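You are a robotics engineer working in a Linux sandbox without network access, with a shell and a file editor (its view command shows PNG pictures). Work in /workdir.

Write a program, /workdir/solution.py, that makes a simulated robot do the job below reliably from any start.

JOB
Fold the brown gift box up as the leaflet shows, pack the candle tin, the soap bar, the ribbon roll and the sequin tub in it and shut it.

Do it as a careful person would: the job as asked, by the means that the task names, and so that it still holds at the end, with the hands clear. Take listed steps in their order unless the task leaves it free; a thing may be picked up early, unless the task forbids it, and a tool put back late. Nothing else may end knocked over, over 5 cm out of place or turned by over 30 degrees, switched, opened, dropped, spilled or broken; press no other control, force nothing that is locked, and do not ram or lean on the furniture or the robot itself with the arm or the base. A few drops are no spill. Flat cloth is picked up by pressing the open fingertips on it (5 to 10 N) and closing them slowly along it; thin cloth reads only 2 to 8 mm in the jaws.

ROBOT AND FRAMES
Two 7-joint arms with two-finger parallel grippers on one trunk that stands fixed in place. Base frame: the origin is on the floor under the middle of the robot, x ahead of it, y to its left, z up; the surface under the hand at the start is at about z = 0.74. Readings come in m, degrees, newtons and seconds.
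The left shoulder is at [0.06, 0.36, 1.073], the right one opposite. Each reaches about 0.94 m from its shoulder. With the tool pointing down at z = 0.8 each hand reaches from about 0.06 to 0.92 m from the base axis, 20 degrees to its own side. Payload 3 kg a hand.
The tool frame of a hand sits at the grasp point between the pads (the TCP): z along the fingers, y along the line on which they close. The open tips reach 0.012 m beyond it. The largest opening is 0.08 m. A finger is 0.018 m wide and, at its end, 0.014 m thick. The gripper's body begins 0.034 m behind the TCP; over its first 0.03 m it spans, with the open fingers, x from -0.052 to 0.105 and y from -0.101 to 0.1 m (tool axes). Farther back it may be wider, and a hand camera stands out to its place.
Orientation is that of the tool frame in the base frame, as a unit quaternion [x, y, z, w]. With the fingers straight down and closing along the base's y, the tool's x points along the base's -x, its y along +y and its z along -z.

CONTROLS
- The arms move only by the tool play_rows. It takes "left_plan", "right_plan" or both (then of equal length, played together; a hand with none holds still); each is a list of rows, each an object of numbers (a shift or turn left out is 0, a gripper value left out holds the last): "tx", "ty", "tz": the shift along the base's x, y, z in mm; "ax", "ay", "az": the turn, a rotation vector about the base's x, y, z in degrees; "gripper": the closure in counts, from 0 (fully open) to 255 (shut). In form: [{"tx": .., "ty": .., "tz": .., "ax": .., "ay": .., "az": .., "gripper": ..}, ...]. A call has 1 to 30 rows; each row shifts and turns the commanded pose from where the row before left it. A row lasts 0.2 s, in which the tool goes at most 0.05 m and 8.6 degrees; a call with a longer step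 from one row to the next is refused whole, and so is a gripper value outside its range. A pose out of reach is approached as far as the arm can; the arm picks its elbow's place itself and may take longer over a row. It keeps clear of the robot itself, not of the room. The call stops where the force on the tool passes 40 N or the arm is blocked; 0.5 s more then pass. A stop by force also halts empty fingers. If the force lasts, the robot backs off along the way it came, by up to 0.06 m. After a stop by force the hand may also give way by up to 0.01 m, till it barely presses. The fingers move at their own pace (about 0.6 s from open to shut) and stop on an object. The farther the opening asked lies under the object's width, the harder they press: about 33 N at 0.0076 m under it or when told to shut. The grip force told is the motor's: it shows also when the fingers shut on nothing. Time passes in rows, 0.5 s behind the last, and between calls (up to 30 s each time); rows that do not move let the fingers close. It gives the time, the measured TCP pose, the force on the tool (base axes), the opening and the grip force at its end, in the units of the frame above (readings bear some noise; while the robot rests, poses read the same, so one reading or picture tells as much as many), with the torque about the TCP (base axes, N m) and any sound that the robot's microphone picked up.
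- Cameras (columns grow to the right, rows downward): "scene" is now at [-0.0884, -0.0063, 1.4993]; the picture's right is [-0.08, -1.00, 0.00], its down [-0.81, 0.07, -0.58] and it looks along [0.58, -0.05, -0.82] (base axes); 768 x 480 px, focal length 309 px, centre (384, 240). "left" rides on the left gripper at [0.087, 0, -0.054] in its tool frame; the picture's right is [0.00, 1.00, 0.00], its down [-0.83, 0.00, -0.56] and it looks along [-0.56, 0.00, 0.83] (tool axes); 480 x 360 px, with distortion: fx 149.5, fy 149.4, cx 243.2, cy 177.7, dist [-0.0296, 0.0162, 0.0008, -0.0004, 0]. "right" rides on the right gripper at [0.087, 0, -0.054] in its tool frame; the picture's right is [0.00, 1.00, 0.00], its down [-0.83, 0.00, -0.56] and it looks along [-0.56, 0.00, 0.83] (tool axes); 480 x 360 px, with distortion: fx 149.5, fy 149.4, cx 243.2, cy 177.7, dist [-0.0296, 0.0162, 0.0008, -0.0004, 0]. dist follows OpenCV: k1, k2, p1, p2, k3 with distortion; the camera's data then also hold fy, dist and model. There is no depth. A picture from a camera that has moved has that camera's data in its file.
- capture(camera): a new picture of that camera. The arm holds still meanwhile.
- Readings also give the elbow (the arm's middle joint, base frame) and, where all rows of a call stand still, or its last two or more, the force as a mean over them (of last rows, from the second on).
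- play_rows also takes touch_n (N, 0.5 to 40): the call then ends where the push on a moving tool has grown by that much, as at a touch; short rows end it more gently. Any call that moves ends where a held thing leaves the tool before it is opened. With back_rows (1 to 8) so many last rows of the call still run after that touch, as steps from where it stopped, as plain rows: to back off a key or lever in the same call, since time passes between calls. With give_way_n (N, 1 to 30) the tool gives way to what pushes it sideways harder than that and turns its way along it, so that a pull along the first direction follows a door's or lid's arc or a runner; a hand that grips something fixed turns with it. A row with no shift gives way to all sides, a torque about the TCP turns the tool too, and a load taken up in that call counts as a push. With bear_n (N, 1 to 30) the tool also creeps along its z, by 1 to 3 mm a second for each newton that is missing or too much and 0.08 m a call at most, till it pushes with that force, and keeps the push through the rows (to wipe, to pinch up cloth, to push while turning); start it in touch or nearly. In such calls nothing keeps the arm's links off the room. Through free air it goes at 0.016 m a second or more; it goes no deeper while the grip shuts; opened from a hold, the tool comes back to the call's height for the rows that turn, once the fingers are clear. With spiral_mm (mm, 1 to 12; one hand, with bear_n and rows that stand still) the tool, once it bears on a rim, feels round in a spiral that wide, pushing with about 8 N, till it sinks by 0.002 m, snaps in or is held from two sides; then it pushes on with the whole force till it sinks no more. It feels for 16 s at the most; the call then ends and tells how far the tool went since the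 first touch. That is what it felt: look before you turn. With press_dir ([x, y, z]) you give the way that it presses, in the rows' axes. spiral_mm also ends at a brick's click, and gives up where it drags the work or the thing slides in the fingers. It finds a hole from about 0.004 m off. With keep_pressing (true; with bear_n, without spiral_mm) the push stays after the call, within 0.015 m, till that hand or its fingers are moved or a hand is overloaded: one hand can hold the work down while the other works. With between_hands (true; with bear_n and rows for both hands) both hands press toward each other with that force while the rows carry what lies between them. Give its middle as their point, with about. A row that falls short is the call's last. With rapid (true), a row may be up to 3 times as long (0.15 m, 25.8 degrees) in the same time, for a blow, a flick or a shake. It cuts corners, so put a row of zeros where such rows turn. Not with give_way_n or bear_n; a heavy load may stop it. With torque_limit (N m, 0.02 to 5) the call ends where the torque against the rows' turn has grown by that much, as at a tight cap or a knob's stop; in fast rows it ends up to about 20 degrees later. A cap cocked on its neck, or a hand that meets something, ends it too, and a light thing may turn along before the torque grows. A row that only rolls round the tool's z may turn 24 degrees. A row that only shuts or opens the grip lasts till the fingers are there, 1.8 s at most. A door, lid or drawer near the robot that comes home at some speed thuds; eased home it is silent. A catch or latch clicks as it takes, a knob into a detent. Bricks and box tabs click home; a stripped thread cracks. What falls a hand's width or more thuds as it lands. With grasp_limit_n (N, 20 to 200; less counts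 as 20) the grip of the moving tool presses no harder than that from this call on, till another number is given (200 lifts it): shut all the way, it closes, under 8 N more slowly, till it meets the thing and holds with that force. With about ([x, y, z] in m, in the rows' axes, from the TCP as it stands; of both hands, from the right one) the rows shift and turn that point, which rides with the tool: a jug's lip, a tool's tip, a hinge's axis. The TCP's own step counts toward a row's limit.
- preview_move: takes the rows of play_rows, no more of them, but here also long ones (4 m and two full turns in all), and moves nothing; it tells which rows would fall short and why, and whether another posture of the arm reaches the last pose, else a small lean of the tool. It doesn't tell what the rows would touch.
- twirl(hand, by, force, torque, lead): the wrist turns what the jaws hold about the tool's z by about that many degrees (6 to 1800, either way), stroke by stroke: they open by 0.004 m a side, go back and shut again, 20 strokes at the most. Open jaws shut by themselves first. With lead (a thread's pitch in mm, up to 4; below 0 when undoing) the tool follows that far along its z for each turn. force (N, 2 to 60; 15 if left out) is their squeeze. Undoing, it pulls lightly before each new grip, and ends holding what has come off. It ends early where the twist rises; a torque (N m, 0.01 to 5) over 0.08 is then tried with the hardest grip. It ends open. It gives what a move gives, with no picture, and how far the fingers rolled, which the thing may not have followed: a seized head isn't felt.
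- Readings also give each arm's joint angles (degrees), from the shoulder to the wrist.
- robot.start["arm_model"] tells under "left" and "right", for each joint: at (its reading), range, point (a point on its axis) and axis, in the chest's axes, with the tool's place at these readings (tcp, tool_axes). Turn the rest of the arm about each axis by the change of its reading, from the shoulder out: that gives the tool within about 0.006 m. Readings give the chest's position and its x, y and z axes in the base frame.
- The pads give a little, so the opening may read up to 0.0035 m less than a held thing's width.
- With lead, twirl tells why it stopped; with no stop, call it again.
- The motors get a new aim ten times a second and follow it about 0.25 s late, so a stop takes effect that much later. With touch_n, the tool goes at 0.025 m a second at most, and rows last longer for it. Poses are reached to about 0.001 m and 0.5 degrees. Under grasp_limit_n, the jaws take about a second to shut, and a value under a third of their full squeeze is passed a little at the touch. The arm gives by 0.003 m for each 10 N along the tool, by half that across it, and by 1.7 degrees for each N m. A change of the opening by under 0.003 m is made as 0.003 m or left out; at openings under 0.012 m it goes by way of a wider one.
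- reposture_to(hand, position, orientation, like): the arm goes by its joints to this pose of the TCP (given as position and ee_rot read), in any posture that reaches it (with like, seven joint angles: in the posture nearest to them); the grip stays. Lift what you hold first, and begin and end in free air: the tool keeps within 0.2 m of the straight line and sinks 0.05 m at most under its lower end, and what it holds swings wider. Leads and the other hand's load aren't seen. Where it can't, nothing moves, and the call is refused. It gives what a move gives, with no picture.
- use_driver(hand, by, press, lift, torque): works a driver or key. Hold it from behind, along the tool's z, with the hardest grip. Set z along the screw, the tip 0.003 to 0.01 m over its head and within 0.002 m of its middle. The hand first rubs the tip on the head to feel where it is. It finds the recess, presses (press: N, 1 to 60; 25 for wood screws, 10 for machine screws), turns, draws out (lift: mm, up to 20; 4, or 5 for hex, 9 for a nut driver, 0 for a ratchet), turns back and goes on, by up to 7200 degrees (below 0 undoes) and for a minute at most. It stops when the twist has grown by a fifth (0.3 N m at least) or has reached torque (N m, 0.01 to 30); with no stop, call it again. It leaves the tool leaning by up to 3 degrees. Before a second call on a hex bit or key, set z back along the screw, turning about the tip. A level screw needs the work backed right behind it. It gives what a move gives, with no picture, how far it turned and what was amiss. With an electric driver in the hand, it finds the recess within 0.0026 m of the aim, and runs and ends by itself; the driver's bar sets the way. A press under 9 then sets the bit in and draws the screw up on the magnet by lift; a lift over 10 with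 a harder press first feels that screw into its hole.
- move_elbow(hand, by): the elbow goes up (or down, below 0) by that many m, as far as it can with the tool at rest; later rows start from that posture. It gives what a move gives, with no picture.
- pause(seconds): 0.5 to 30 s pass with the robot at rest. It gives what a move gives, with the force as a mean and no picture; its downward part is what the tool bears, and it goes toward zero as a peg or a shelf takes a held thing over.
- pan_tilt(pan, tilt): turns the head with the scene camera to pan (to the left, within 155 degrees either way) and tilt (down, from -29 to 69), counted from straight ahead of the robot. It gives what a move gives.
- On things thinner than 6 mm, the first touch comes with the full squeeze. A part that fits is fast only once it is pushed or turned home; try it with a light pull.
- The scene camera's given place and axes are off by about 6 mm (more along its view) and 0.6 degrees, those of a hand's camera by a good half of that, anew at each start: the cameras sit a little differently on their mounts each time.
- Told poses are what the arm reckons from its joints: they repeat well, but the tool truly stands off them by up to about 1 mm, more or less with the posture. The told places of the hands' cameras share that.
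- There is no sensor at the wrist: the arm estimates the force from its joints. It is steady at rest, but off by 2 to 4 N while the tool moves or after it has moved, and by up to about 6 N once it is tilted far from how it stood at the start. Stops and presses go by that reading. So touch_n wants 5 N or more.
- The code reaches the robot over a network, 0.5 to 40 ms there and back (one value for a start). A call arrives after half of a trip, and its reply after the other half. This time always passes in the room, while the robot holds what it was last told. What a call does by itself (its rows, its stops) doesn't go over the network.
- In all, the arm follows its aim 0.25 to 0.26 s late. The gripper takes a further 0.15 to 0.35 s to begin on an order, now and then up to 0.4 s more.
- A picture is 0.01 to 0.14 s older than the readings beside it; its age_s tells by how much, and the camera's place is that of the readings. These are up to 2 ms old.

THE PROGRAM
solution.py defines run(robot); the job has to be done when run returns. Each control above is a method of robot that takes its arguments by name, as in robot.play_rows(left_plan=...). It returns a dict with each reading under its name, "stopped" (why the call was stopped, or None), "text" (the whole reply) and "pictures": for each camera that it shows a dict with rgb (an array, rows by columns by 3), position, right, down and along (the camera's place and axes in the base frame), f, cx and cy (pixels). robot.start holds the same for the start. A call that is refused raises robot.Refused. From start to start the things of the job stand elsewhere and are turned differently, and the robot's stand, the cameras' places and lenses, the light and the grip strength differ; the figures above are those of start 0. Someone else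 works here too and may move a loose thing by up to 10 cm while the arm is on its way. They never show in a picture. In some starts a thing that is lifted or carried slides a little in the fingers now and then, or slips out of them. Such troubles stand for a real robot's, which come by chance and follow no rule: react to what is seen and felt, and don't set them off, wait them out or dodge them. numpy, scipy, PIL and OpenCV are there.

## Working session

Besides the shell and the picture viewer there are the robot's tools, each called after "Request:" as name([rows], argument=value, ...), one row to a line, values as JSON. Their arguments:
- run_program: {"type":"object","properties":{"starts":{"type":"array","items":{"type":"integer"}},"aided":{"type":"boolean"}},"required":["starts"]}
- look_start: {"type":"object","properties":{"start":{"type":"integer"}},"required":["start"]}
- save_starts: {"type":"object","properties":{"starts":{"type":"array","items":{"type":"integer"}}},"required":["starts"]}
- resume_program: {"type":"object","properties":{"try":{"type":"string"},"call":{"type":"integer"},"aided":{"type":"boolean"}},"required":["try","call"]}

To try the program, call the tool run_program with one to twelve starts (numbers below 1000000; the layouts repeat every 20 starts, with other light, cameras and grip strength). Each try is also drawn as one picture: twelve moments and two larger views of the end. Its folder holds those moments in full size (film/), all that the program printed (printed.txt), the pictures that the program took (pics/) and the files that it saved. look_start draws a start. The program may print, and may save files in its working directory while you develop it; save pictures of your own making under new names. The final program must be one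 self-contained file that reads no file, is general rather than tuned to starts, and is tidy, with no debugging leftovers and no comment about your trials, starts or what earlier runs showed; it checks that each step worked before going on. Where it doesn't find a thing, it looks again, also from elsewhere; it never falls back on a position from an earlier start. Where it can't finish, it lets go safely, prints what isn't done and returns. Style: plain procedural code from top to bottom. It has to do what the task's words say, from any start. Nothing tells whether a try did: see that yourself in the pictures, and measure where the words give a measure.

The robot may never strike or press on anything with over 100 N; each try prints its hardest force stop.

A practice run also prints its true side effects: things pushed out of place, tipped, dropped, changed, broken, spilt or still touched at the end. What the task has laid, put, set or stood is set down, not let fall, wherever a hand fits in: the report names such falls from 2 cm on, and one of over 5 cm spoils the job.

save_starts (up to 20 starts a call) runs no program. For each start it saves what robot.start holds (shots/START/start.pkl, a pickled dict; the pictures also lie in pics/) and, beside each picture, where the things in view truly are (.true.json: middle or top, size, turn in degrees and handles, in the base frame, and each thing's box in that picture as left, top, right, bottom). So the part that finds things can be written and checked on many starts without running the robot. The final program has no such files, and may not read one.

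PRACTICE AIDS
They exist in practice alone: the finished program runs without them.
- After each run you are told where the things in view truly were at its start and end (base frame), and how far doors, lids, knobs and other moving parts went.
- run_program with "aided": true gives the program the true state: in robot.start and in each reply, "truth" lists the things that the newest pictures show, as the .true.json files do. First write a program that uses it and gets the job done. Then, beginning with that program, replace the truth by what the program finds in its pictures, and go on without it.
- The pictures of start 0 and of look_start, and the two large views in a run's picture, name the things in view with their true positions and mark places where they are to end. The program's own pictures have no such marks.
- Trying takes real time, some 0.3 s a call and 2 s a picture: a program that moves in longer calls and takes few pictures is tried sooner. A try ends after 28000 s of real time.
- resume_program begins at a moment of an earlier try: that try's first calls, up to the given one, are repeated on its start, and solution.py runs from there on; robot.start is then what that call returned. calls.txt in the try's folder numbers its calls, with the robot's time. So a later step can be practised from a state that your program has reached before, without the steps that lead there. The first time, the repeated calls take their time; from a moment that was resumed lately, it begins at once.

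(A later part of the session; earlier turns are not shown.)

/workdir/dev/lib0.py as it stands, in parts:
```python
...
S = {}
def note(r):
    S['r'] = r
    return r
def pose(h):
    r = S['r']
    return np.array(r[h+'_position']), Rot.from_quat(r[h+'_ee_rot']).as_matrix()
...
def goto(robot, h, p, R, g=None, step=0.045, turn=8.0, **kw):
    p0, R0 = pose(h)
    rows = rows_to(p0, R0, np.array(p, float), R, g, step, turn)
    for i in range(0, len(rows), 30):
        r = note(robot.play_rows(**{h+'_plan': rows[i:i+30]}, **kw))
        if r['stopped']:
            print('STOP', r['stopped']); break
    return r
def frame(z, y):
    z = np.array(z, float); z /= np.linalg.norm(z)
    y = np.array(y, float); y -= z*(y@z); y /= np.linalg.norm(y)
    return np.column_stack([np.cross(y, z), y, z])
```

Request:
run_program(starts=[0], aided=true)

```text
start 0: the program ran to its end; ended at 23 s after 29 calls; force stops 0; side effects: none; picture: runs/002_start0/film.png
truly, at the start (base frame, m): brown gift box middle [0.424, -0.176, 0.741], turned 0.0 degrees; candle tin middle [0.391, -0.443, 0.753], turned -52.0 degrees; brown gift box inside top [0.424, -0.175, 0.743], turned 0.0 degrees; soap bar middle [0.513, -0.528, 0.752], turned -93.0 degrees; ribbon roll middle [0.441, 0.303, 0.75], turned -176.0 degrees; sequin tub middle [0.361, 0.258, 0.752], turned 78.0 degrees; brown gift box wall top middle [0.423, -0.324, 0.741], turned to -0.0 degrees (shut 90.0, open 0.0); brown gift box front wall middle [0.423, -0.294, 0.741], turned to -0.0 degrees (shut 90.0, open 0.0); brown gift box inner wall middle [0.423, -0.354, 0.741], turned to -0.0 degrees (shut 90.0, open 0.0); brown gift box right front ear middle [0.546, -0.294, 0.741], turned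 to -0.0 degrees (shut 90.0, open 0.0); brown gift box left front ear middle [0.3, -0.293, 0.741], turned to -0.0 degrees (shut 90.0, open 0.0); gift box leaflet middle [0.727, -0.123, 0.873], turned -94.0 degrees; brown gift box right lid wing middle [0.538, 0.058, 0.741], turned to 0.0 degrees (shut 90.0, open 0.0); brown gift box right side middle [0.547, -0.177, 0.741], turned to 0.0 degrees (shut 90.0, open 0.0); brown gift box left side middle [0.301, -0.176, 0.741], turned to 0.0 degrees (shut 90.0, open 0.0); brown gift box right back ear middle [0.548, -0.059, 0.741], turned to 0.0 degrees (shut 90.0, open 0.0)
truly, at the end (base frame, m): brown gift box middle [0.424, -0.176, 0.741], turned 0.0 degrees; candle tin middle [0.391, -0.443, 0.753], turned -52.0 degrees; brown gift box inside top [0.424, -0.175, 0.743], turned 0.0 degrees; soap bar middle [0.513, -0.528, 0.752], turned -93.0 degrees; ribbon roll middle [0.441, 0.303, 0.75], turned -176.0 degrees; sequin tub middle [0.361, 0.258, 0.752], turned 78.0 degrees; brown gift box lid middle [0.425, 0.055, 0.741], turned to 0.0 degrees (shut 90.0, open 0.0); brown gift box lid flap middle [0.426, 0.164, 0.741], turned to 0.0 degrees (shut 90.0, open 0.0); brown gift box right lid wing middle [0.538, 0.058, 0.741], turned to 0.0 degrees (shut 90.0, open 0.0); brown gift box left lid wing middle [0.312, 0.059, 0.741], turned to 0.0 degrees (shut 90.0, open 0.0); brown gift box back wall middle [0.425, -0.058, 0.741], turned to -0.0 degrees (shut 90.0, open 0.0); brown gift box right back ear middle [0.548, -0.059, 0.741], turned to 0.0 degrees (shut 90.0, open 0.0); brown gift box left back ear middle [0.301, -0.058, 0.741], turned to 0.0 degrees (shut 90.0, open 0.0); brown gift box right side middle [0.547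, -0.177, 0.741], turned to 0.0 degrees (shut 90.0, open 0.0); gift box leaflet middle [0.727, -0.123, 0.873], turned -94.0 degrees; brown gift box left side middle [0.301, -0.176, 0.741], turned to 0.0 degrees (shut 90.0, open 0.0)
truly, parts that move: brown gift box wall top turns from 90 (shut) to 0 (open) degrees: -0 at the start, -0 to -0 on the way, -0 at the end; brown gift box front wall turns from 90 (shut) to 0 (open) degrees: -0 at the start, -0 to -0 on the way, -0 at the end; brown gift box inner wall turns from 90 (shut) to 0 (open) degrees: -0 at the start, -0 to -0 on the way, -0 at the end; brown gift box right front ear turns from 90 (shut) to 0 (open) degrees: -0 at the start, -0 to -0 on the way, -0 at the end; brown gift box left front ear turns from 90 (shut) to 0 (open) degrees: -0 at the start, -0 to -0 on the way, -0 at the end; brown gift box right lid wing turns from 90 (shut) to 0 (open) degrees: 0 at the start, 0 to 0 on the way, 0 at the end; brown gift box right side turns from 90 (shut) to 0 (open) degrees: 0 at the start, 0 to 0 on the way, 0 at the end; brown gift box left side turns from 90 (shut) to 0 (open) degrees: 0 at the start, 0 to 0 on the way, 0 at the end
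 0.0], 'pivot': [0.517, 0.055, 0.741], 'now': 0.0, 'shut_open': [90.0, 0.0]}
{'name': 'brown gift box right side', 'centre': [0.547, -0.177, 0.741], 'moves': 'turns', 'axis': [0.0, -1.0, 0.0], 'pivot': [0.52, -0.177, 0.741], 'now': 0.0, 'shut_open': [90.0, 0.0]}
{'name': 'brown gift box left side', 'centre': [0.301, -0.176, 0.741], 'moves': 'turns', 'axis': [0.0, 1.0, 0.0], 'pivot': [0.327, -0.176, 0.741], 'now': 0.0, 'shut_open': [90.0, 0.0]}
{'name': 'brown gift box right back ear', 'centre': [0.548, -0.059, 0.741], 'handles': [[0.543, -0.037, 0.741]], 'moves': 'turns', 'axis': [1.0, 0.0, 0.0], 'pivot': [0.548, -0.089, 0.741], 'now': 0.0, 'shut_open': [90.0, 0.0]}
{'name': 'brown gift box back wall', 'centre': [0.425, -0.058, 0.741], 'moves': 'turns', 'axis': [1.0, 0.0, 0.0], 'pivot': [0.424, -0.085, 0.741], 'now': -0.0, 'shut_open': [90.0, 0.0]}
{'name': 'brown gift box left back ear', 'centre': [0.301, -0.058, 0.741], 'handles': [[0.312, -0.035, 0.741]], 'moves': 'turns', 'axis': [1.0, 0.0, 0.0], 'pivot': [0.301, -0.087, 0.741], 'now': 0.0, 'shut_open': [90.0, 0.0]}
{'name': 'brown gift box lid', 'centre': [0.425, 0.055, 0.741], 'moves': 'turns', 'axis': [1.0, 0.0, 0.0], 'pivot': [0.425, -0.032, 0.741], 'now': 0.0, 'shut_open': [90.0, 0.0]}
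{'name': 'brown gift box left lid wing', 'centre': [0.312, 0.059, 0.741], 'handles': [[0.296, 0.072, 0.741]], 'moves': 'turns', 'axis': [0.0, 1.0, 0.0], 'pivot': [0.333, 0.056, 0.741], 'now': 0.0, 'shut_open': [90.0, 0.0]}
{'name': 'brown gift box lid flap', 'centre': [0.426, 0.164, 0.741], 'handles': [[0.426, 0.178, 0.741]], 'moves': 'turns', 'axis': [1.0, 0.0, 0.0], 'pivot': [0.425, 0.141, 0.741], 'now': 0.0, 'shut_open': [90.0, 0.0]}
time: 22.6
left_position: [0.45, 0.4488, 1.0997]
left_ee_rot: [-0.001, 1.0, 0.0, 0.001]
left_force: [0.3, -1.5, 1.0]
left_torque: [0.18, -0.05, -0.07]
left_gripper_width: 0.0799
left_grasp_force: 0.0
left_joint angles: [5.2, -28.5, -16.1, 141.8, -8.4, 65.9, -5.6]
left_elbow: [-0.0191, 0.39, 1.389]
right_position: [0.4666, 0.1001, 0.8369]
right_ee_rot: [0.002, 0.957, 0.001, -0.291]
right_force: [0.8, -1.3, -0.6]
right_torque: [0.14, 0.23, -0.19]
right_gripper_width: 0.0
right_grasp_force: 25.9
right_joint angles: [27.8, 45.0, 17.8, 88.8, 10.6, 73.3, 38.2]
right_elbow: [0.2949, -0.2081, 1.241]
right joints allow a turn about the tool's z of: [90.0, -280.0]
chest position: [-0.0001, 0.0, 1.073]
chest axes: [[1.0, 0.0, 0.0], [0.0, 1.0, 0.0], [0.0, 0.0, 1.0]]
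head pan, tilt: [-4.8, 54.6]
```

```bash
cd /workdir/runs/002_start0 && ls . pics film && head -c 3000 printed.txt && cat calls.txt | cut -c1-200 | head -10; python3 -c "
from PIL import Image
import glob
fs=sorted(glob.glob('pics/*_right.png'))
print(fs)
"
```

```text
.:
calls.txt
film
film.png
pics
printed.txt
solution.py

film:
00_0s.png
01_6s.png
02_6s.png
03_11s.png
04_11s.png
05_16s.png
06_16s.png
07_16s.png
08_16s.png
09_21s.png
10_21s.png
11_23s.png

pics:
000_left.json
000_left.png
000_right.json
000_right.png
000_scene.json
000_scene.png
003_right.json
003_right.png
006_right.json
006_right.png
008_right.json
008_right.png
010_right.json
010_right.png
012_right.json
012_right.png
015_right.json
015_right.png
017_right.json
017_right.png
019_right.json
019_right.png
022_scene.json
022_scene.png
024_right.json
024_right.png
026_right.json
026_right.png
028_right.json
028_right.png
031_right.json
031_right.png
033_right.json
033_right.png
['stopped', 'text', 'time', 'left_position', 'left_ee_rot', 'left_force', 'left_torque', 'left_gripper_width', 'left_grasp_force', 'left_joint angles', 'left_elbow', 'right_position', 'right_ee_rot', 'right_force', 'right_torque', 'right_gripper_width', 'right_grasp_force', 'right_joint angles', 'right_elbow', 'chest position', 'chest axes', 'head pan, tilt', 'truth', 'pictures', 'arm_model']
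time: 2.7
left_position: [0.4498, 0.4495, 1.0998]
left_ee_rot: [0.0, 1.0, -0.001, 0.001]
left_force: [1.2, 0.1, -0.2]
left_torque: [0.0, 0.08, -0.19]
left_gripper_width: 0.0799
left_grasp_force: 0.0
left_joint angles: [5.2, -28.5, -16.3, 141.8, -8.4, 65.9, -5.7]
left_elbow: [-0.0191, 0.3901, 1.389]
right_position: [0.4309, -0.3102, 1.0242]
right_ee_rot: [-0.001, 1.0, 0.0, 0.0]
right_force: [0.5, -1.0, 1.0]
right_torque: [0.25, 0.02, -0.03]
right_gripper_width: 0.0799
right_grasp_force: 0.1
right_joint angles: [3.1, -27.5, 4.5, 153.6, 2.6, 53.8, 5.5]
right_elbow: [-0.013, -0.358, 1.3909]
left joints allow a turn about the tool's z of: [250.0, -190.0]
chest position: [-0.0002, 0.0002, 1.073]
chest axes: [[1.0, 0.0002, 0.0001], [-0.0002, 1.0, -0.0001], [-0.0001, 0.0001, 1.0]]
head pan, tilt: [-4.8, 54.6]
['stopped', 'text', 'time', 'left_position', 'left_ee_rot', 'left_force', 'left_torque', 'left_gripper_width', 'left_grasp_force', 'left_joint angles', 'left_elbow', 'right_position', 'right_ee_rot', 'right_force', 'right_torque', 'right_gripper_width', 'right_grasp_force', 'right_joint angles', 'right_elbow', "left joints allow a turn about the tool's z of", 'chest position', 'chest axes', 'head pan, tilt', 'truth', 'pictures'] []
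taken
{'name': 'brown gift box', 'centre': [0.424, -0.176, 0.741], 'size': [0.193, 0.183, 0.003], 'yaw': 0.0, 'tilt': 0, 'foot_top_z': [0.74, 0.743]}
{'name': 'candle tin', 'centre': [0.391, -0.443, 0.753], 'size': [0.054, 0.054, 0.026], 'yaw': -52.0, 'tilt': 0, 'foot_top_z': [0.74, 0.766]}
{'name': 'brown gift box inside', 'top': [0.424, -0.175, 0.743], 'size': [0.166, 0.146], 'yaw': 0.0}
{'name': 'soap bar', 'centre': [0.513, -0.528, 0.752], 'size': [0.07, 0.044, 0.024], 'yaw': -93.0, 'tilt': 0, 'foot_top_z': [0.74, 0.764]}
{'name': 'ribbon roll', 'centre': [0.441, 0.303, 0.75], 'size': [0.044, 0.044, 0.02], 'yaw': -176.0, 'tilt': 0, 'foot_top_z': [0.74, 0.76]}
{'name': 'sequin tub', 'centre': [0.361, 0.258, 0.752], 'size': [0.044, 0.044, 0.025], 'yaw': 78.0, 'tilt': 0, 'foot_top_z': [0.74, 0.765]}
{'name': 'brown gift box inner wall', 'centre': [0.423, -0.354, 0.741], 'handles': [[0.423, -0.372, 0.741]], 'moves': 'turns', 'axis': [-1.0, 0.0, 0.0], 'pivot': [0.423, -0.328, 0.741], 'now': -0.0, 'shut_open': [90.0, 0.0]}
{'name': 'brown gift box wall top', 'centre': [0.423, -0.324, 0.741], 'moves': 'turns', 'axis': [-1.0, 0.0, 0.0], 'pivot': [0.423, -0.321, 0.741], 'now': -0.0, 'shut_open': [90.0, 0.0]}
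{'name': 'brown gift box front wall', 'centre': [0.423, -0.294, 0.741], 'moves': 'turns', 'axis': [-1.0, 0.0, 0.0], 'pivot': [0.423,1 2.7 s play_rows
2 4.4 s play_rows
3 4.4 s capture
4 5.5 s play_rows
5 5.5 s capture
6 6.6 s play_rows
7 6.7 s capture
8 7.6 s play_rows
9 7.6 s capture
10 9.5 s play_rows
['pics/000_right.png', 'pics/003_right.png', 'pics/006_right.png', 'pics/008_right.png', 'pics/010_right.png', 'pics/012_right.png', 'pics/015_right.png', 'pics/017_right.png', 'pics/019_right.png', 'pics/024_right.png', 'pics/026_right.png', 'pics/028_right.png', 'pics/031_right.png', 'pics/033_right.png']
```

View /workdir/runs/002_start0/film.png

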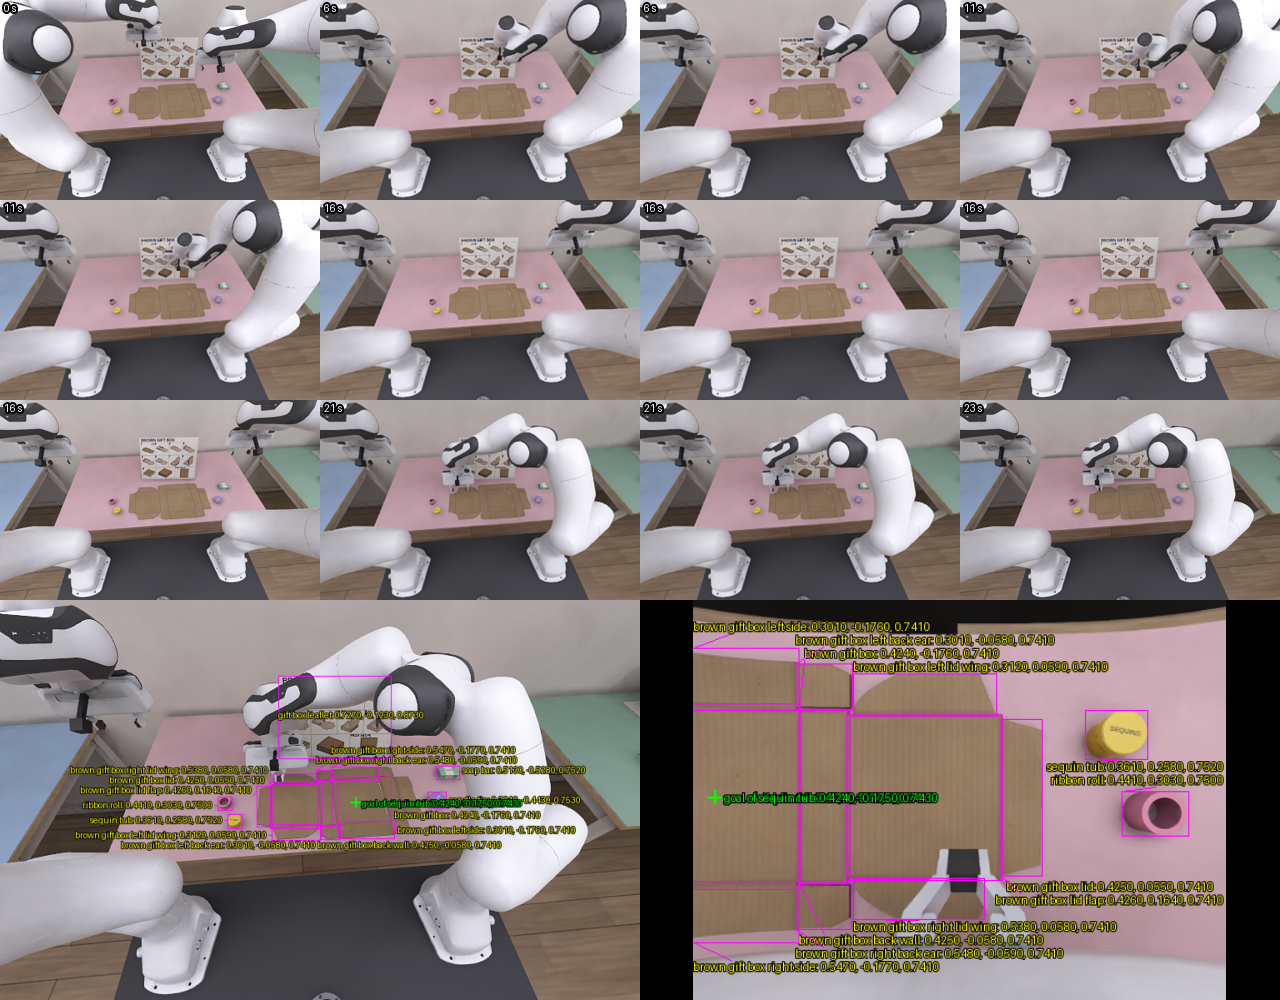

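```bash
cd /workdir/runs/002_start0 && python3 -c "
from PIL import Image
W=Image.new('RGB',(1920,1440))
for i,n in enumerate(['008','006','017','015']):
    im=Image.open(f'pics/{n}_right.png').rotate(180).resize((960,720),Image.LANCZOS)
    W.paste(im,((i%2)*960,(i//2)*720))
W.save('/workdir/pics/leaf.png')
"
```

```text
(no output)
```

View /workdir/pics/leaf.png

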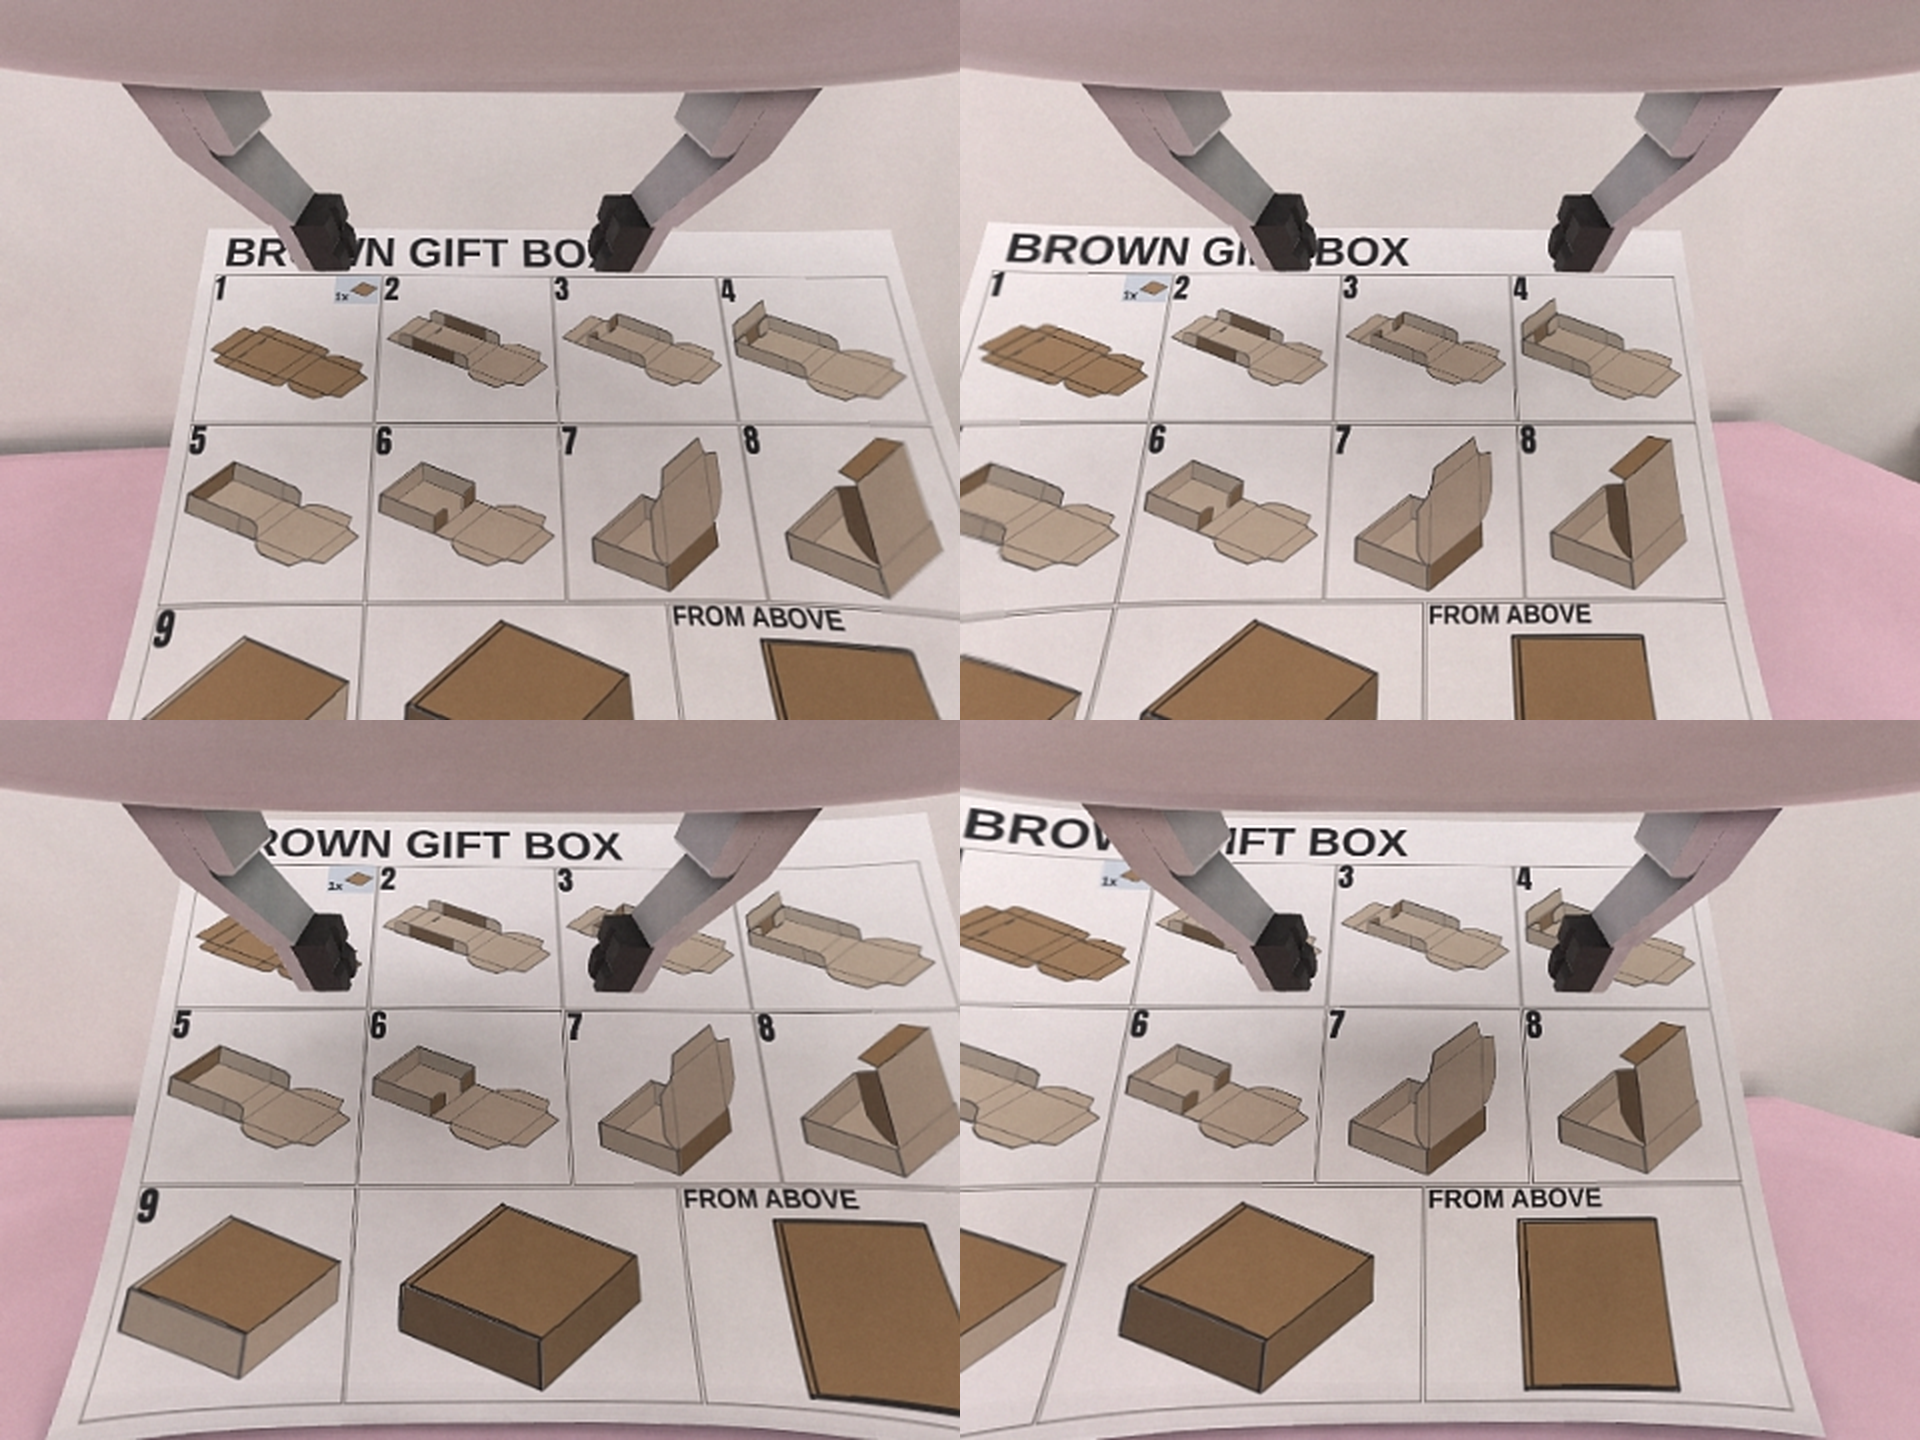

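```bash
cd /workdir && cat > dev/vis.py <<'EOF'
import json, numpy as np, cv2
from PIL import Image
def load(path):
    c = json.load(open(path+'.json'))
    c['rgb'] = np.array(Image.open(path+'.png').convert('RGB'))
    for k in ('position','right','down','along'): c[k] = np.array(c[k])
    return c
def project(c, P):
    d = P - c['position']
    z = d @ c['along']; x = d @ c['right']/z; y = d @ c['down']/z
    if 'dist' in c:
        k1,k2,p1,p2,k3 = c['dist']; r2 = x*x+y*y
        s = 1+k1*r2+k2*r2**2+k3*r2**3
        x, y = x*s+2*p1*x*y+p2*(r2+2*x*x), y*s+p1*(r2+2*y*y)+2*p2*x*y
    return np.stack([c['cx']+c['f']*x, c['cy']+c.get('fy',c['f'])*y], -1)
def ortho(c, o, yaw, xr, yr, res, z):
    ys = np.arange(yr[0], yr[1], res); xs = np.arange(xr[0], xr[1], res)
    Y, X = np.meshgrid(ys, xs)
    co, si = np.cos(yaw), np.sin(yaw)
    P = np.stack([o[0]+co*X-si*Y, o[1]+si*X+co*Y, np.full_like(X, z)], -1)
    uv = (project(c, P)-0.5).astype(np.float32)
    return cv2.remap(c['rgb'], uv[...,0], uv[...,1], cv2.INTER_CUBIC)
EOF
python3 -c "
import sys; sys.path.insert(0,'dev')
from vis import *
out=[]
for n,yr in (('024',(-0.22,-0.06)),('026',(-0.06,0.06)),('028',(0.06,0.2)),('031',(0.2,0.38))):
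    c=load(f'runs/002_start0/pics/{n}_right')
    out.append(ortho(c,(0.424,-0.1762),np.radians(-0.35),(-0.16,0.16),yr,0.0003333,0.7425))
im=np.hstack(out).copy()
for y in range(-220,380,20):
    u=int((y+220)*3); cv2.line(im,(u,470),(u,490),(0,0,255),1); cv2.putText(im,str(y),(u-12,505),0,0.4,(0,0,255))
for x in range(-160,160,20):
    v=int((x+160)*3); cv2.line(im,(650,v),(670,v),(0,0,255),1); cv2.putText(im,str(x),(675,v+4),0,0.4,(0,0,255))
Image.fromarray(im).save('pics/ortho.png')
"
```

```text
(no output)
```

View /workdir/pics/ortho.png

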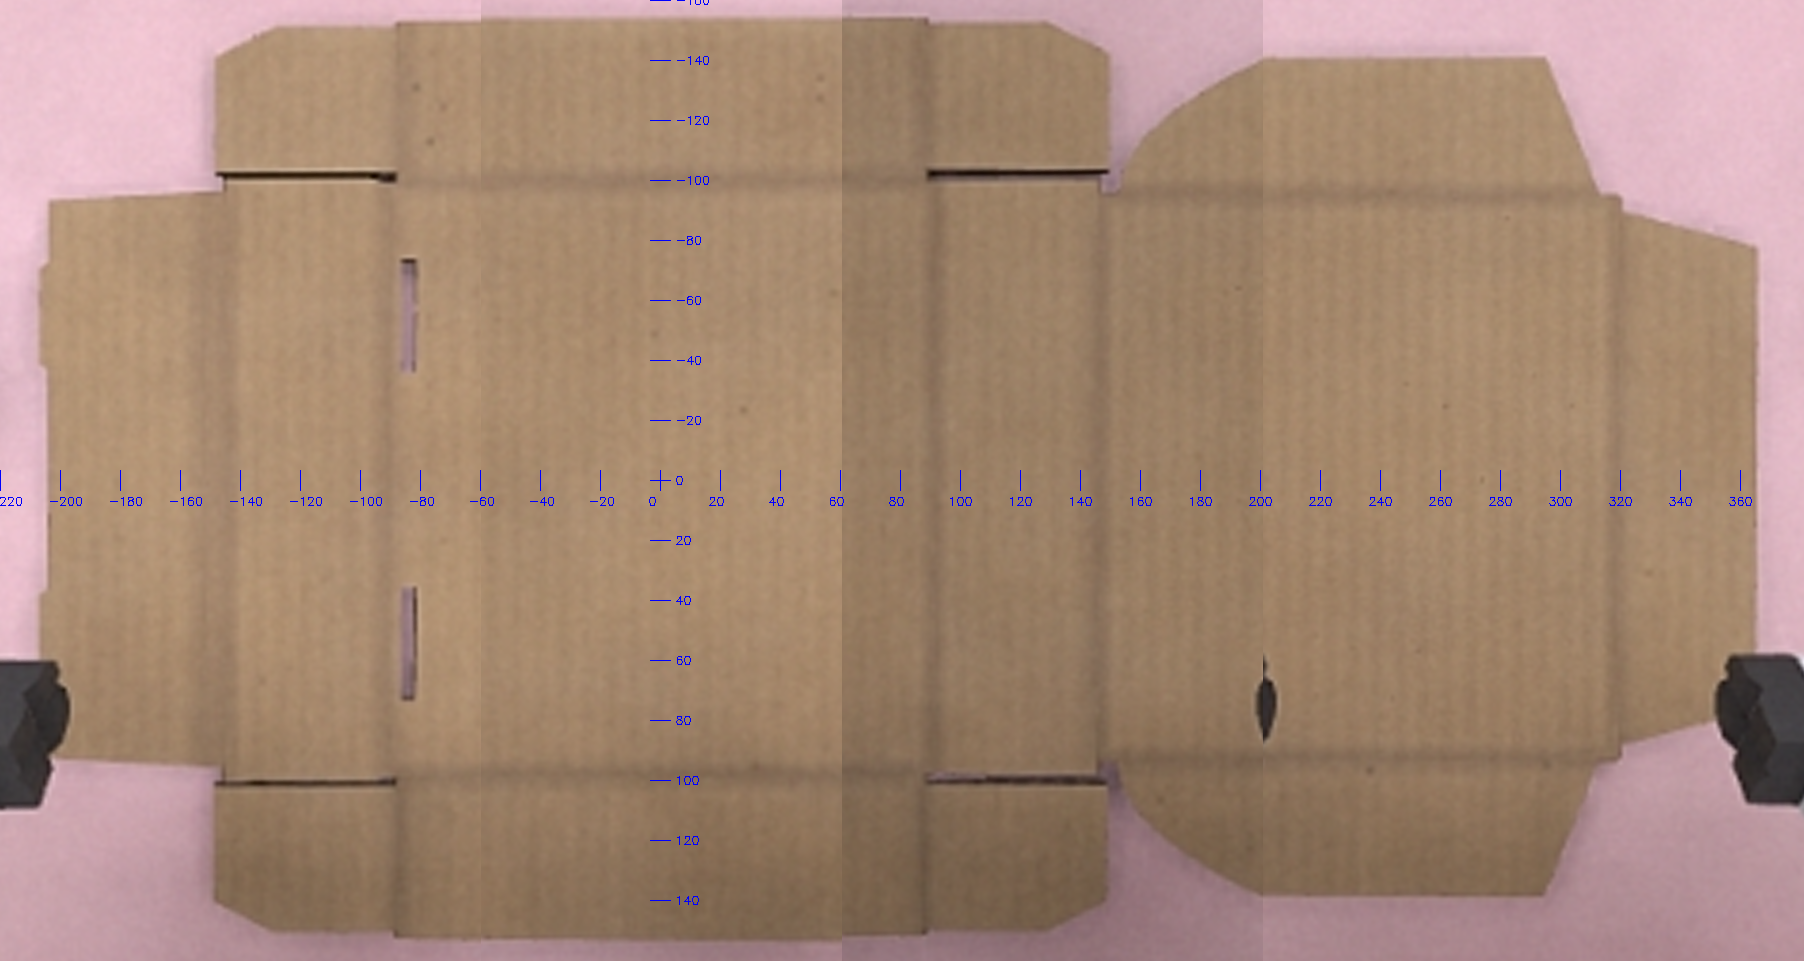

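```bash
cd /workdir && cat dev/lib0.py > solution.py; cat >> solution.py <<'EOF'
def run(robot):
    note(robot.start)
    # right camera looks along +y, level
    a = math.radians(34)
    R = frame([0, math.cos(a), -math.sin(a)], [-1,0,0])
    cam = np.array([0.45, -0.16, 0.93])
    goto(robot, 'right', cam - R @ np.array([0.087, 0, -0.054]), R)
    out = []
    for yaw, y, z, g in ((0, 0.10, 0.89, 0), (90, 0.05, 0.89, 0), (90, 0.0, 0.92, 255), (-90, 0.08, 0.89, 255), (0, 0.06, 0.93, 0)):
        RL = Rot.from_euler('z', -yaw, degrees=True).as_matrix() @ frame([0,0,-1],[0,1,0])
        goto(robot, 'left', [0.45, 0.15, z], RL, g=g)
        goto(robot, 'left', [0.45, y, z], RL, g=g)
        print(S['r']['stopped'], S['r']['left_position'], S['r']['left_ee_rot'])
        out.append(pose('left'))
        r = robot.capture(camera='right')
    print(list(r))
    # fingertips close to the camera
    for roll, g in (([1,0,0], 255), ([0,0,1], 255), ([1,0,0], 160)):
        RL = frame([0,-1,-0.0001], roll)
        goto(robot, 'left', [0.45, 0.1, 0.92], RL, g=g)
        goto(robot, 'left', [0.45, -0.09, 0.93], RL, g=g, step=0.01)
        print(S['r']['stopped'], S['r']['left_position'], S['r']['left_ee_rot'])
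        print(S['r']['text'][:300])
        out.append(pose('left'))
        r = robot.capture(camera='right')
        goto(robot, 'left', [0.45, 0.1, 0.92], RL, g=g)
    pickle.dump(out, open('poses.pkl','wb'))
EOF
```

```text
(no output)
```

Request:
run_program(starts=[8], aided=true)

```text
start 8: the program ran to its end; ended at 52 s after 28 calls; force stops 0; side effects: none; picture: runs/003_start8/film.png
truly, at the start (base frame, m): brown gift box middle [0.542, -0.087, 0.741], turned -1.0 degrees; candle tin middle [0.615, -0.406, 0.753], turned -20.0 degrees; brown gift box inside top [0.542, -0.085, 0.743], turned -1.0 degrees; soap bar middle [0.544, -0.508, 0.752], turned -123.0 degrees; ribbon roll middle [0.587, 0.372, 0.75], turned 12.0 degrees; sequin tub middle [0.688, 0.34, 0.752], turned -95.0 degrees; brown gift box lid flap middle [0.548, 0.253, 0.741], turned to 0.0 degrees (shut 90.0, open 0.0); brown gift box lid middle [0.546, 0.144, 0.741], turned to 0.0 degrees (shut 90.0, open 0.0); brown gift box inner wall middle [0.54, -0.264, 0.741], turned to -0.0 degrees (shut 90.0, open 0.0); brown gift box left lid wing middle [0.433, 0.15, 0.741], turned to 0.0 degrees (shut 90.0, open 0.0); brown gift box wall top middle [0.54, -0.235, 0.741], turned to -0.0 degrees (shut 90.0, open 0.0); brown gift box front wall middle [0.541, -0.205, 0.741], turned to -0.0 degrees (shut 90.0, open 0.0); brown gift box right lid wing middle [0.659, 0.146, 0.741], turned to 0.0 degrees (shut 90.0, open 0.0); brown gift box back wall middle [0.544, 0.031, 0.741], turned to -0.0 degrees (shut 90.0, open 0.0); brown gift box left front ear middle [0.418, -0.202, 0.741], turned to -0.0 degrees (shut 90.0, open 0.0); brown gift box right front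 ear middle [0.664, -0.206, 0.741], turned to -0.0 degrees (shut 90.0, open 0.0)
truly, at the end (base frame, m): brown gift box middle [0.542, -0.087, 0.741], turned -1.0 degrees; candle tin middle [0.615, -0.406, 0.753], turned -20.0 degrees; brown gift box inside top [0.542, -0.085, 0.743], turned -1.0 degrees; soap bar middle [0.544, -0.508, 0.752], turned -123.0 degrees; ribbon roll middle [0.587, 0.372, 0.75], turned 12.0 degrees; sequin tub middle [0.688, 0.34, 0.752], turned -95.0 degrees; brown gift box left lid wing middle [0.433, 0.15, 0.741], turned to 0.0 degrees (shut 90.0, open 0.0); brown gift box left back ear middle [0.421, 0.033, 0.741], turned to 0.0 degrees (shut 90.0, open 0.0); brown gift box lid middle [0.546, 0.144, 0.741], turned to 0.0 degrees (shut 90.0, open 0.0); brown gift box back wall middle [0.544, 0.031, 0.741], turned to -0.0 degrees (shut 90.0, open 0.0); brown gift box left side middle [0.419, -0.085, 0.741], turned to 0.0 degrees (shut 90.0, open 0.0); brown gift box lid flap middle [0.548, 0.253, 0.741], turned to 0.0 degrees (shut 90.0, open 0.0); brown gift box left front ear middle [0.418, -0.202, 0.741], turned to -0.0 degrees (shut 90.0, open 0.0); brown gift box right lid wing middle [0.659, 0.146, 0.741], turned to 0.0 degrees (shut 90.0, open 0.0); brown gift box front wall middle [0.541, -0.205, 0.741], turned to -0.0 degrees (shut 90.0, open 0.0); brown gift box right back ear middle [0.667, 0.029, 0.741], turned to 0.0 degrees (shut 90.0, open 0.0)
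truly, parts that move: brown gift box lid flap turns from 90 (shut) to 0 (open) degrees: 0 at the start, 0 to 0 on the way, 0 at the end; brown gift box lid turns from 90 (shut) to 0 (open) degrees: 0 at the start, 0 to 0 on the way, 0 at the end; brown gift box inner wall turns from 90 (shut) to 0 (open) degrees: -0 at the start, -0 to -0 on the way, -0 at the end; brown gift box left lid wing turns from 90 (shut) to 0 (open) degrees: 0 at the start, 0 to 0 on the way, 0 at the end; brown gift box wall top turns from 90 (shut) to 0 (open) degrees: -0 at the start, -0 to -0 on the way, -0 at the end; brown gift box front wall turns from 90 (shut) to 0 (open) degrees: -0 at the start, -0 to -0 on the way, -0 at the end; brown gift box right lid wing turns from 90 (shut) to 0 (open) degrees: 0 at the start, 0 to 0 on the way, 0 at the end; brown gift box back wall turns from 90 (shut) to 0 (open) degrees: -0 at the start, -0 to -0 on the way, -0 at the end
None [0.4507, 0.1003, 0.8904] [0.0, 1.0, 0.002, -0.002]
None [0.4502, 0.0502, 0.8898] [0.704, 0.71, -0.002, -0.002]
None [0.4501, 0.0002, 0.9201] [0.706, 0.708, 0.001, 0.001]
None [0.4513, 0.0801, 0.8905] [0.707, -0.707, -0.003, 0.001]
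None [0.4493, 0.0594, 0.9297] [0.001, 1.0, 0.003, -0.001]
['stopped', 'text', 'taken', 'truth', 'pictures']
None [0.4505, -0.0902, 0.9298] [0.5, 0.5, -0.5, 0.5]
time: 31.5
left_position: [0.4505, -0.0902, 0.9298]
left_ee_rot: [0.5, 0.5, -0.5, 0.5]
left_force: [-1.0, 1.0, 3.0]
left_torque: [0.32, -0.32, -0.18]
left_gripper_width: 0.0
left_grasp_force: 24.1
left_joint angles: [66.0, 27.3, -32.0, 133.6, 129.0, 86.8, -153.6]
left_elbow: [0.184, 0.189, 1.3219]
r
None [0.4499, -0.0094, 0.926] [0.709, -0.001, -0.004, 0.705]
time: 41.6
left_position: [0.4499, -0.0094, 0.926]
left_ee_rot: [0.709, -0.001, -0.004, 0.705]
left_force: [-0.3, 1.2, 2.3]
left_torque: [0.3, -0.35, -0.27]
left_gripper_width: 0.0
left_grasp_force: 24.0
left_joint angles: [-58.2, 99.2, 74.3, 146.0, 9.9, 1.3, -207.8]
left_elbow: [0.2898, 0.5802, 1.0
None [0.45, -0.0898, 0.9314] [0.501, 0.5, -0.499, 0.499]
time: 50.2
left_position: [0.45, -0.0898, 0.9314]
left_ee_rot: [0.501, 0.5, -0.499, 0.499]
left_force: [-0.2, 2.4, 2.2]
left_torque: [0.31, -0.35, -0.27]
left_gripper_width: 0.0301
left_grasp_force: 0.1
left_joint angles: [-41.0, 98.7, 84.8, 131.6, 62.7, -2.2, -162.8]
left_elbow: [0.3491, 0.5021, 1.
```

```bash
cd /workdir/runs/003_start8 && python3 -c "
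from PIL import Image
import glob
fs=sorted(glob.glob('pics/*_right.png'))[1:]
print(fs)
W=Image.new('RGB',(1920,720))
for i,n in enumerate(fs):
    im=Image.open(n).rotate(180)
    W.paste(im,((i%4)*480,(i//4)*360))
W.save('/workdir/pics/a.png')
"
```

```text
['pics/005_right.png', 'pics/008_right.png', 'pics/012_right.png', 'pics/016_right.png', 'pics/020_right.png', 'pics/024_right.png', 'pics/029_right.png', 'pics/034_right.png']
```

View /workdir/pics/a.png

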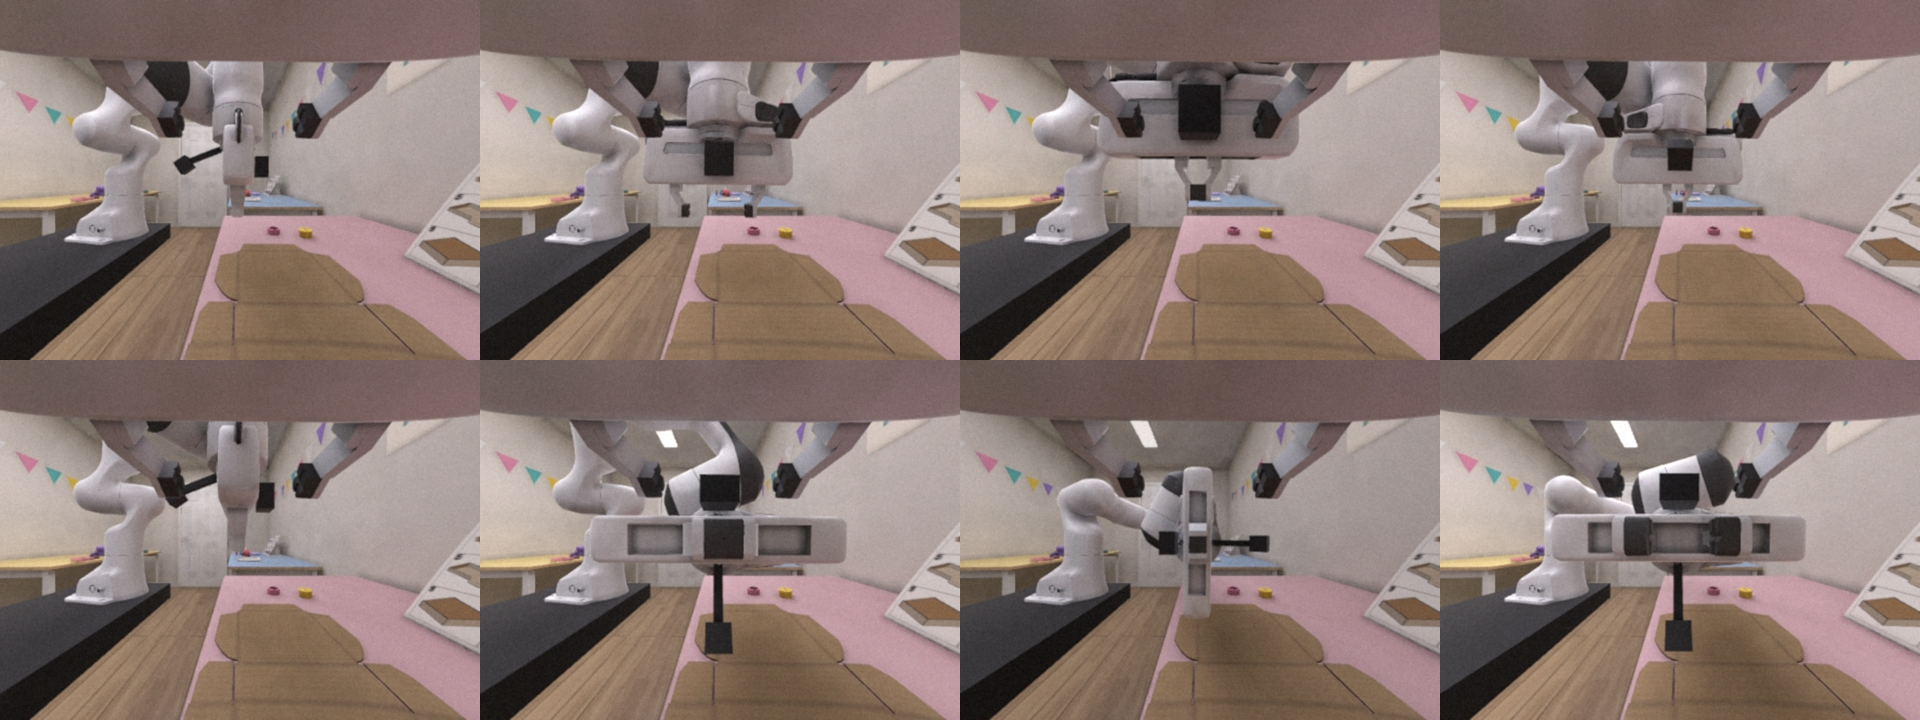

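```bash
cd /workdir && python3 -c "
import sys,pickle; sys.path.insert(0,'dev')
from vis import *
P=pickle.load(open('runs/003_start8/poses.pkl','rb'))
names=['005','008','012','016','020','024','029','034']
def o(i,ax,ar,zr,res,off=0):
    c=load(f'runs/003_start8/pics/{names[i]}_right'); p,R=P[i]
    A,Z=np.meshgrid(np.arange(*ar,res),np.arange(*zr,res))
    L=np.zeros(A.shape+(3,)); L[...,ax]=A; L[...,2]=Z; L[...,1-ax]=off
    uv=(project(c,p+L/1000@R.T)-0.5).astype(np.float32)
    im=cv2.remap(c['rgb'],uv[...,0],uv[...,1],cv2.INTER_CUBIC); im=(255*(im/255.)**0.6).astype(np.uint8)
    st=20
    for a in range(ar[0],ar[1],st):
        u=int((a-ar[0])/res); cv2.line(im,(u,0),(u,9999),(0,160,255),1); cv2.putText(im,str(a),(u+2,12),0,0.4,(255,0,0))
    for a in range(zr[0],zr[1],st):
        u=int((a-zr[0])/res); cv2.line(im,(0,u),(9999,u),(0,160,255),1); cv2.putText(im,str(a),(2,u-2),0,0.4,(255,0,0))
    return im
Image.fromarray(np.hstack([o(0,0,(-80,120),(-200,30),0.35),o(1,1,(-120,120),(-200,30),0.35),o(2,1,(-60,60),(-80,35),0.175)[:658]])).save('pics/a.png')
"
```

```text
(no output)
```

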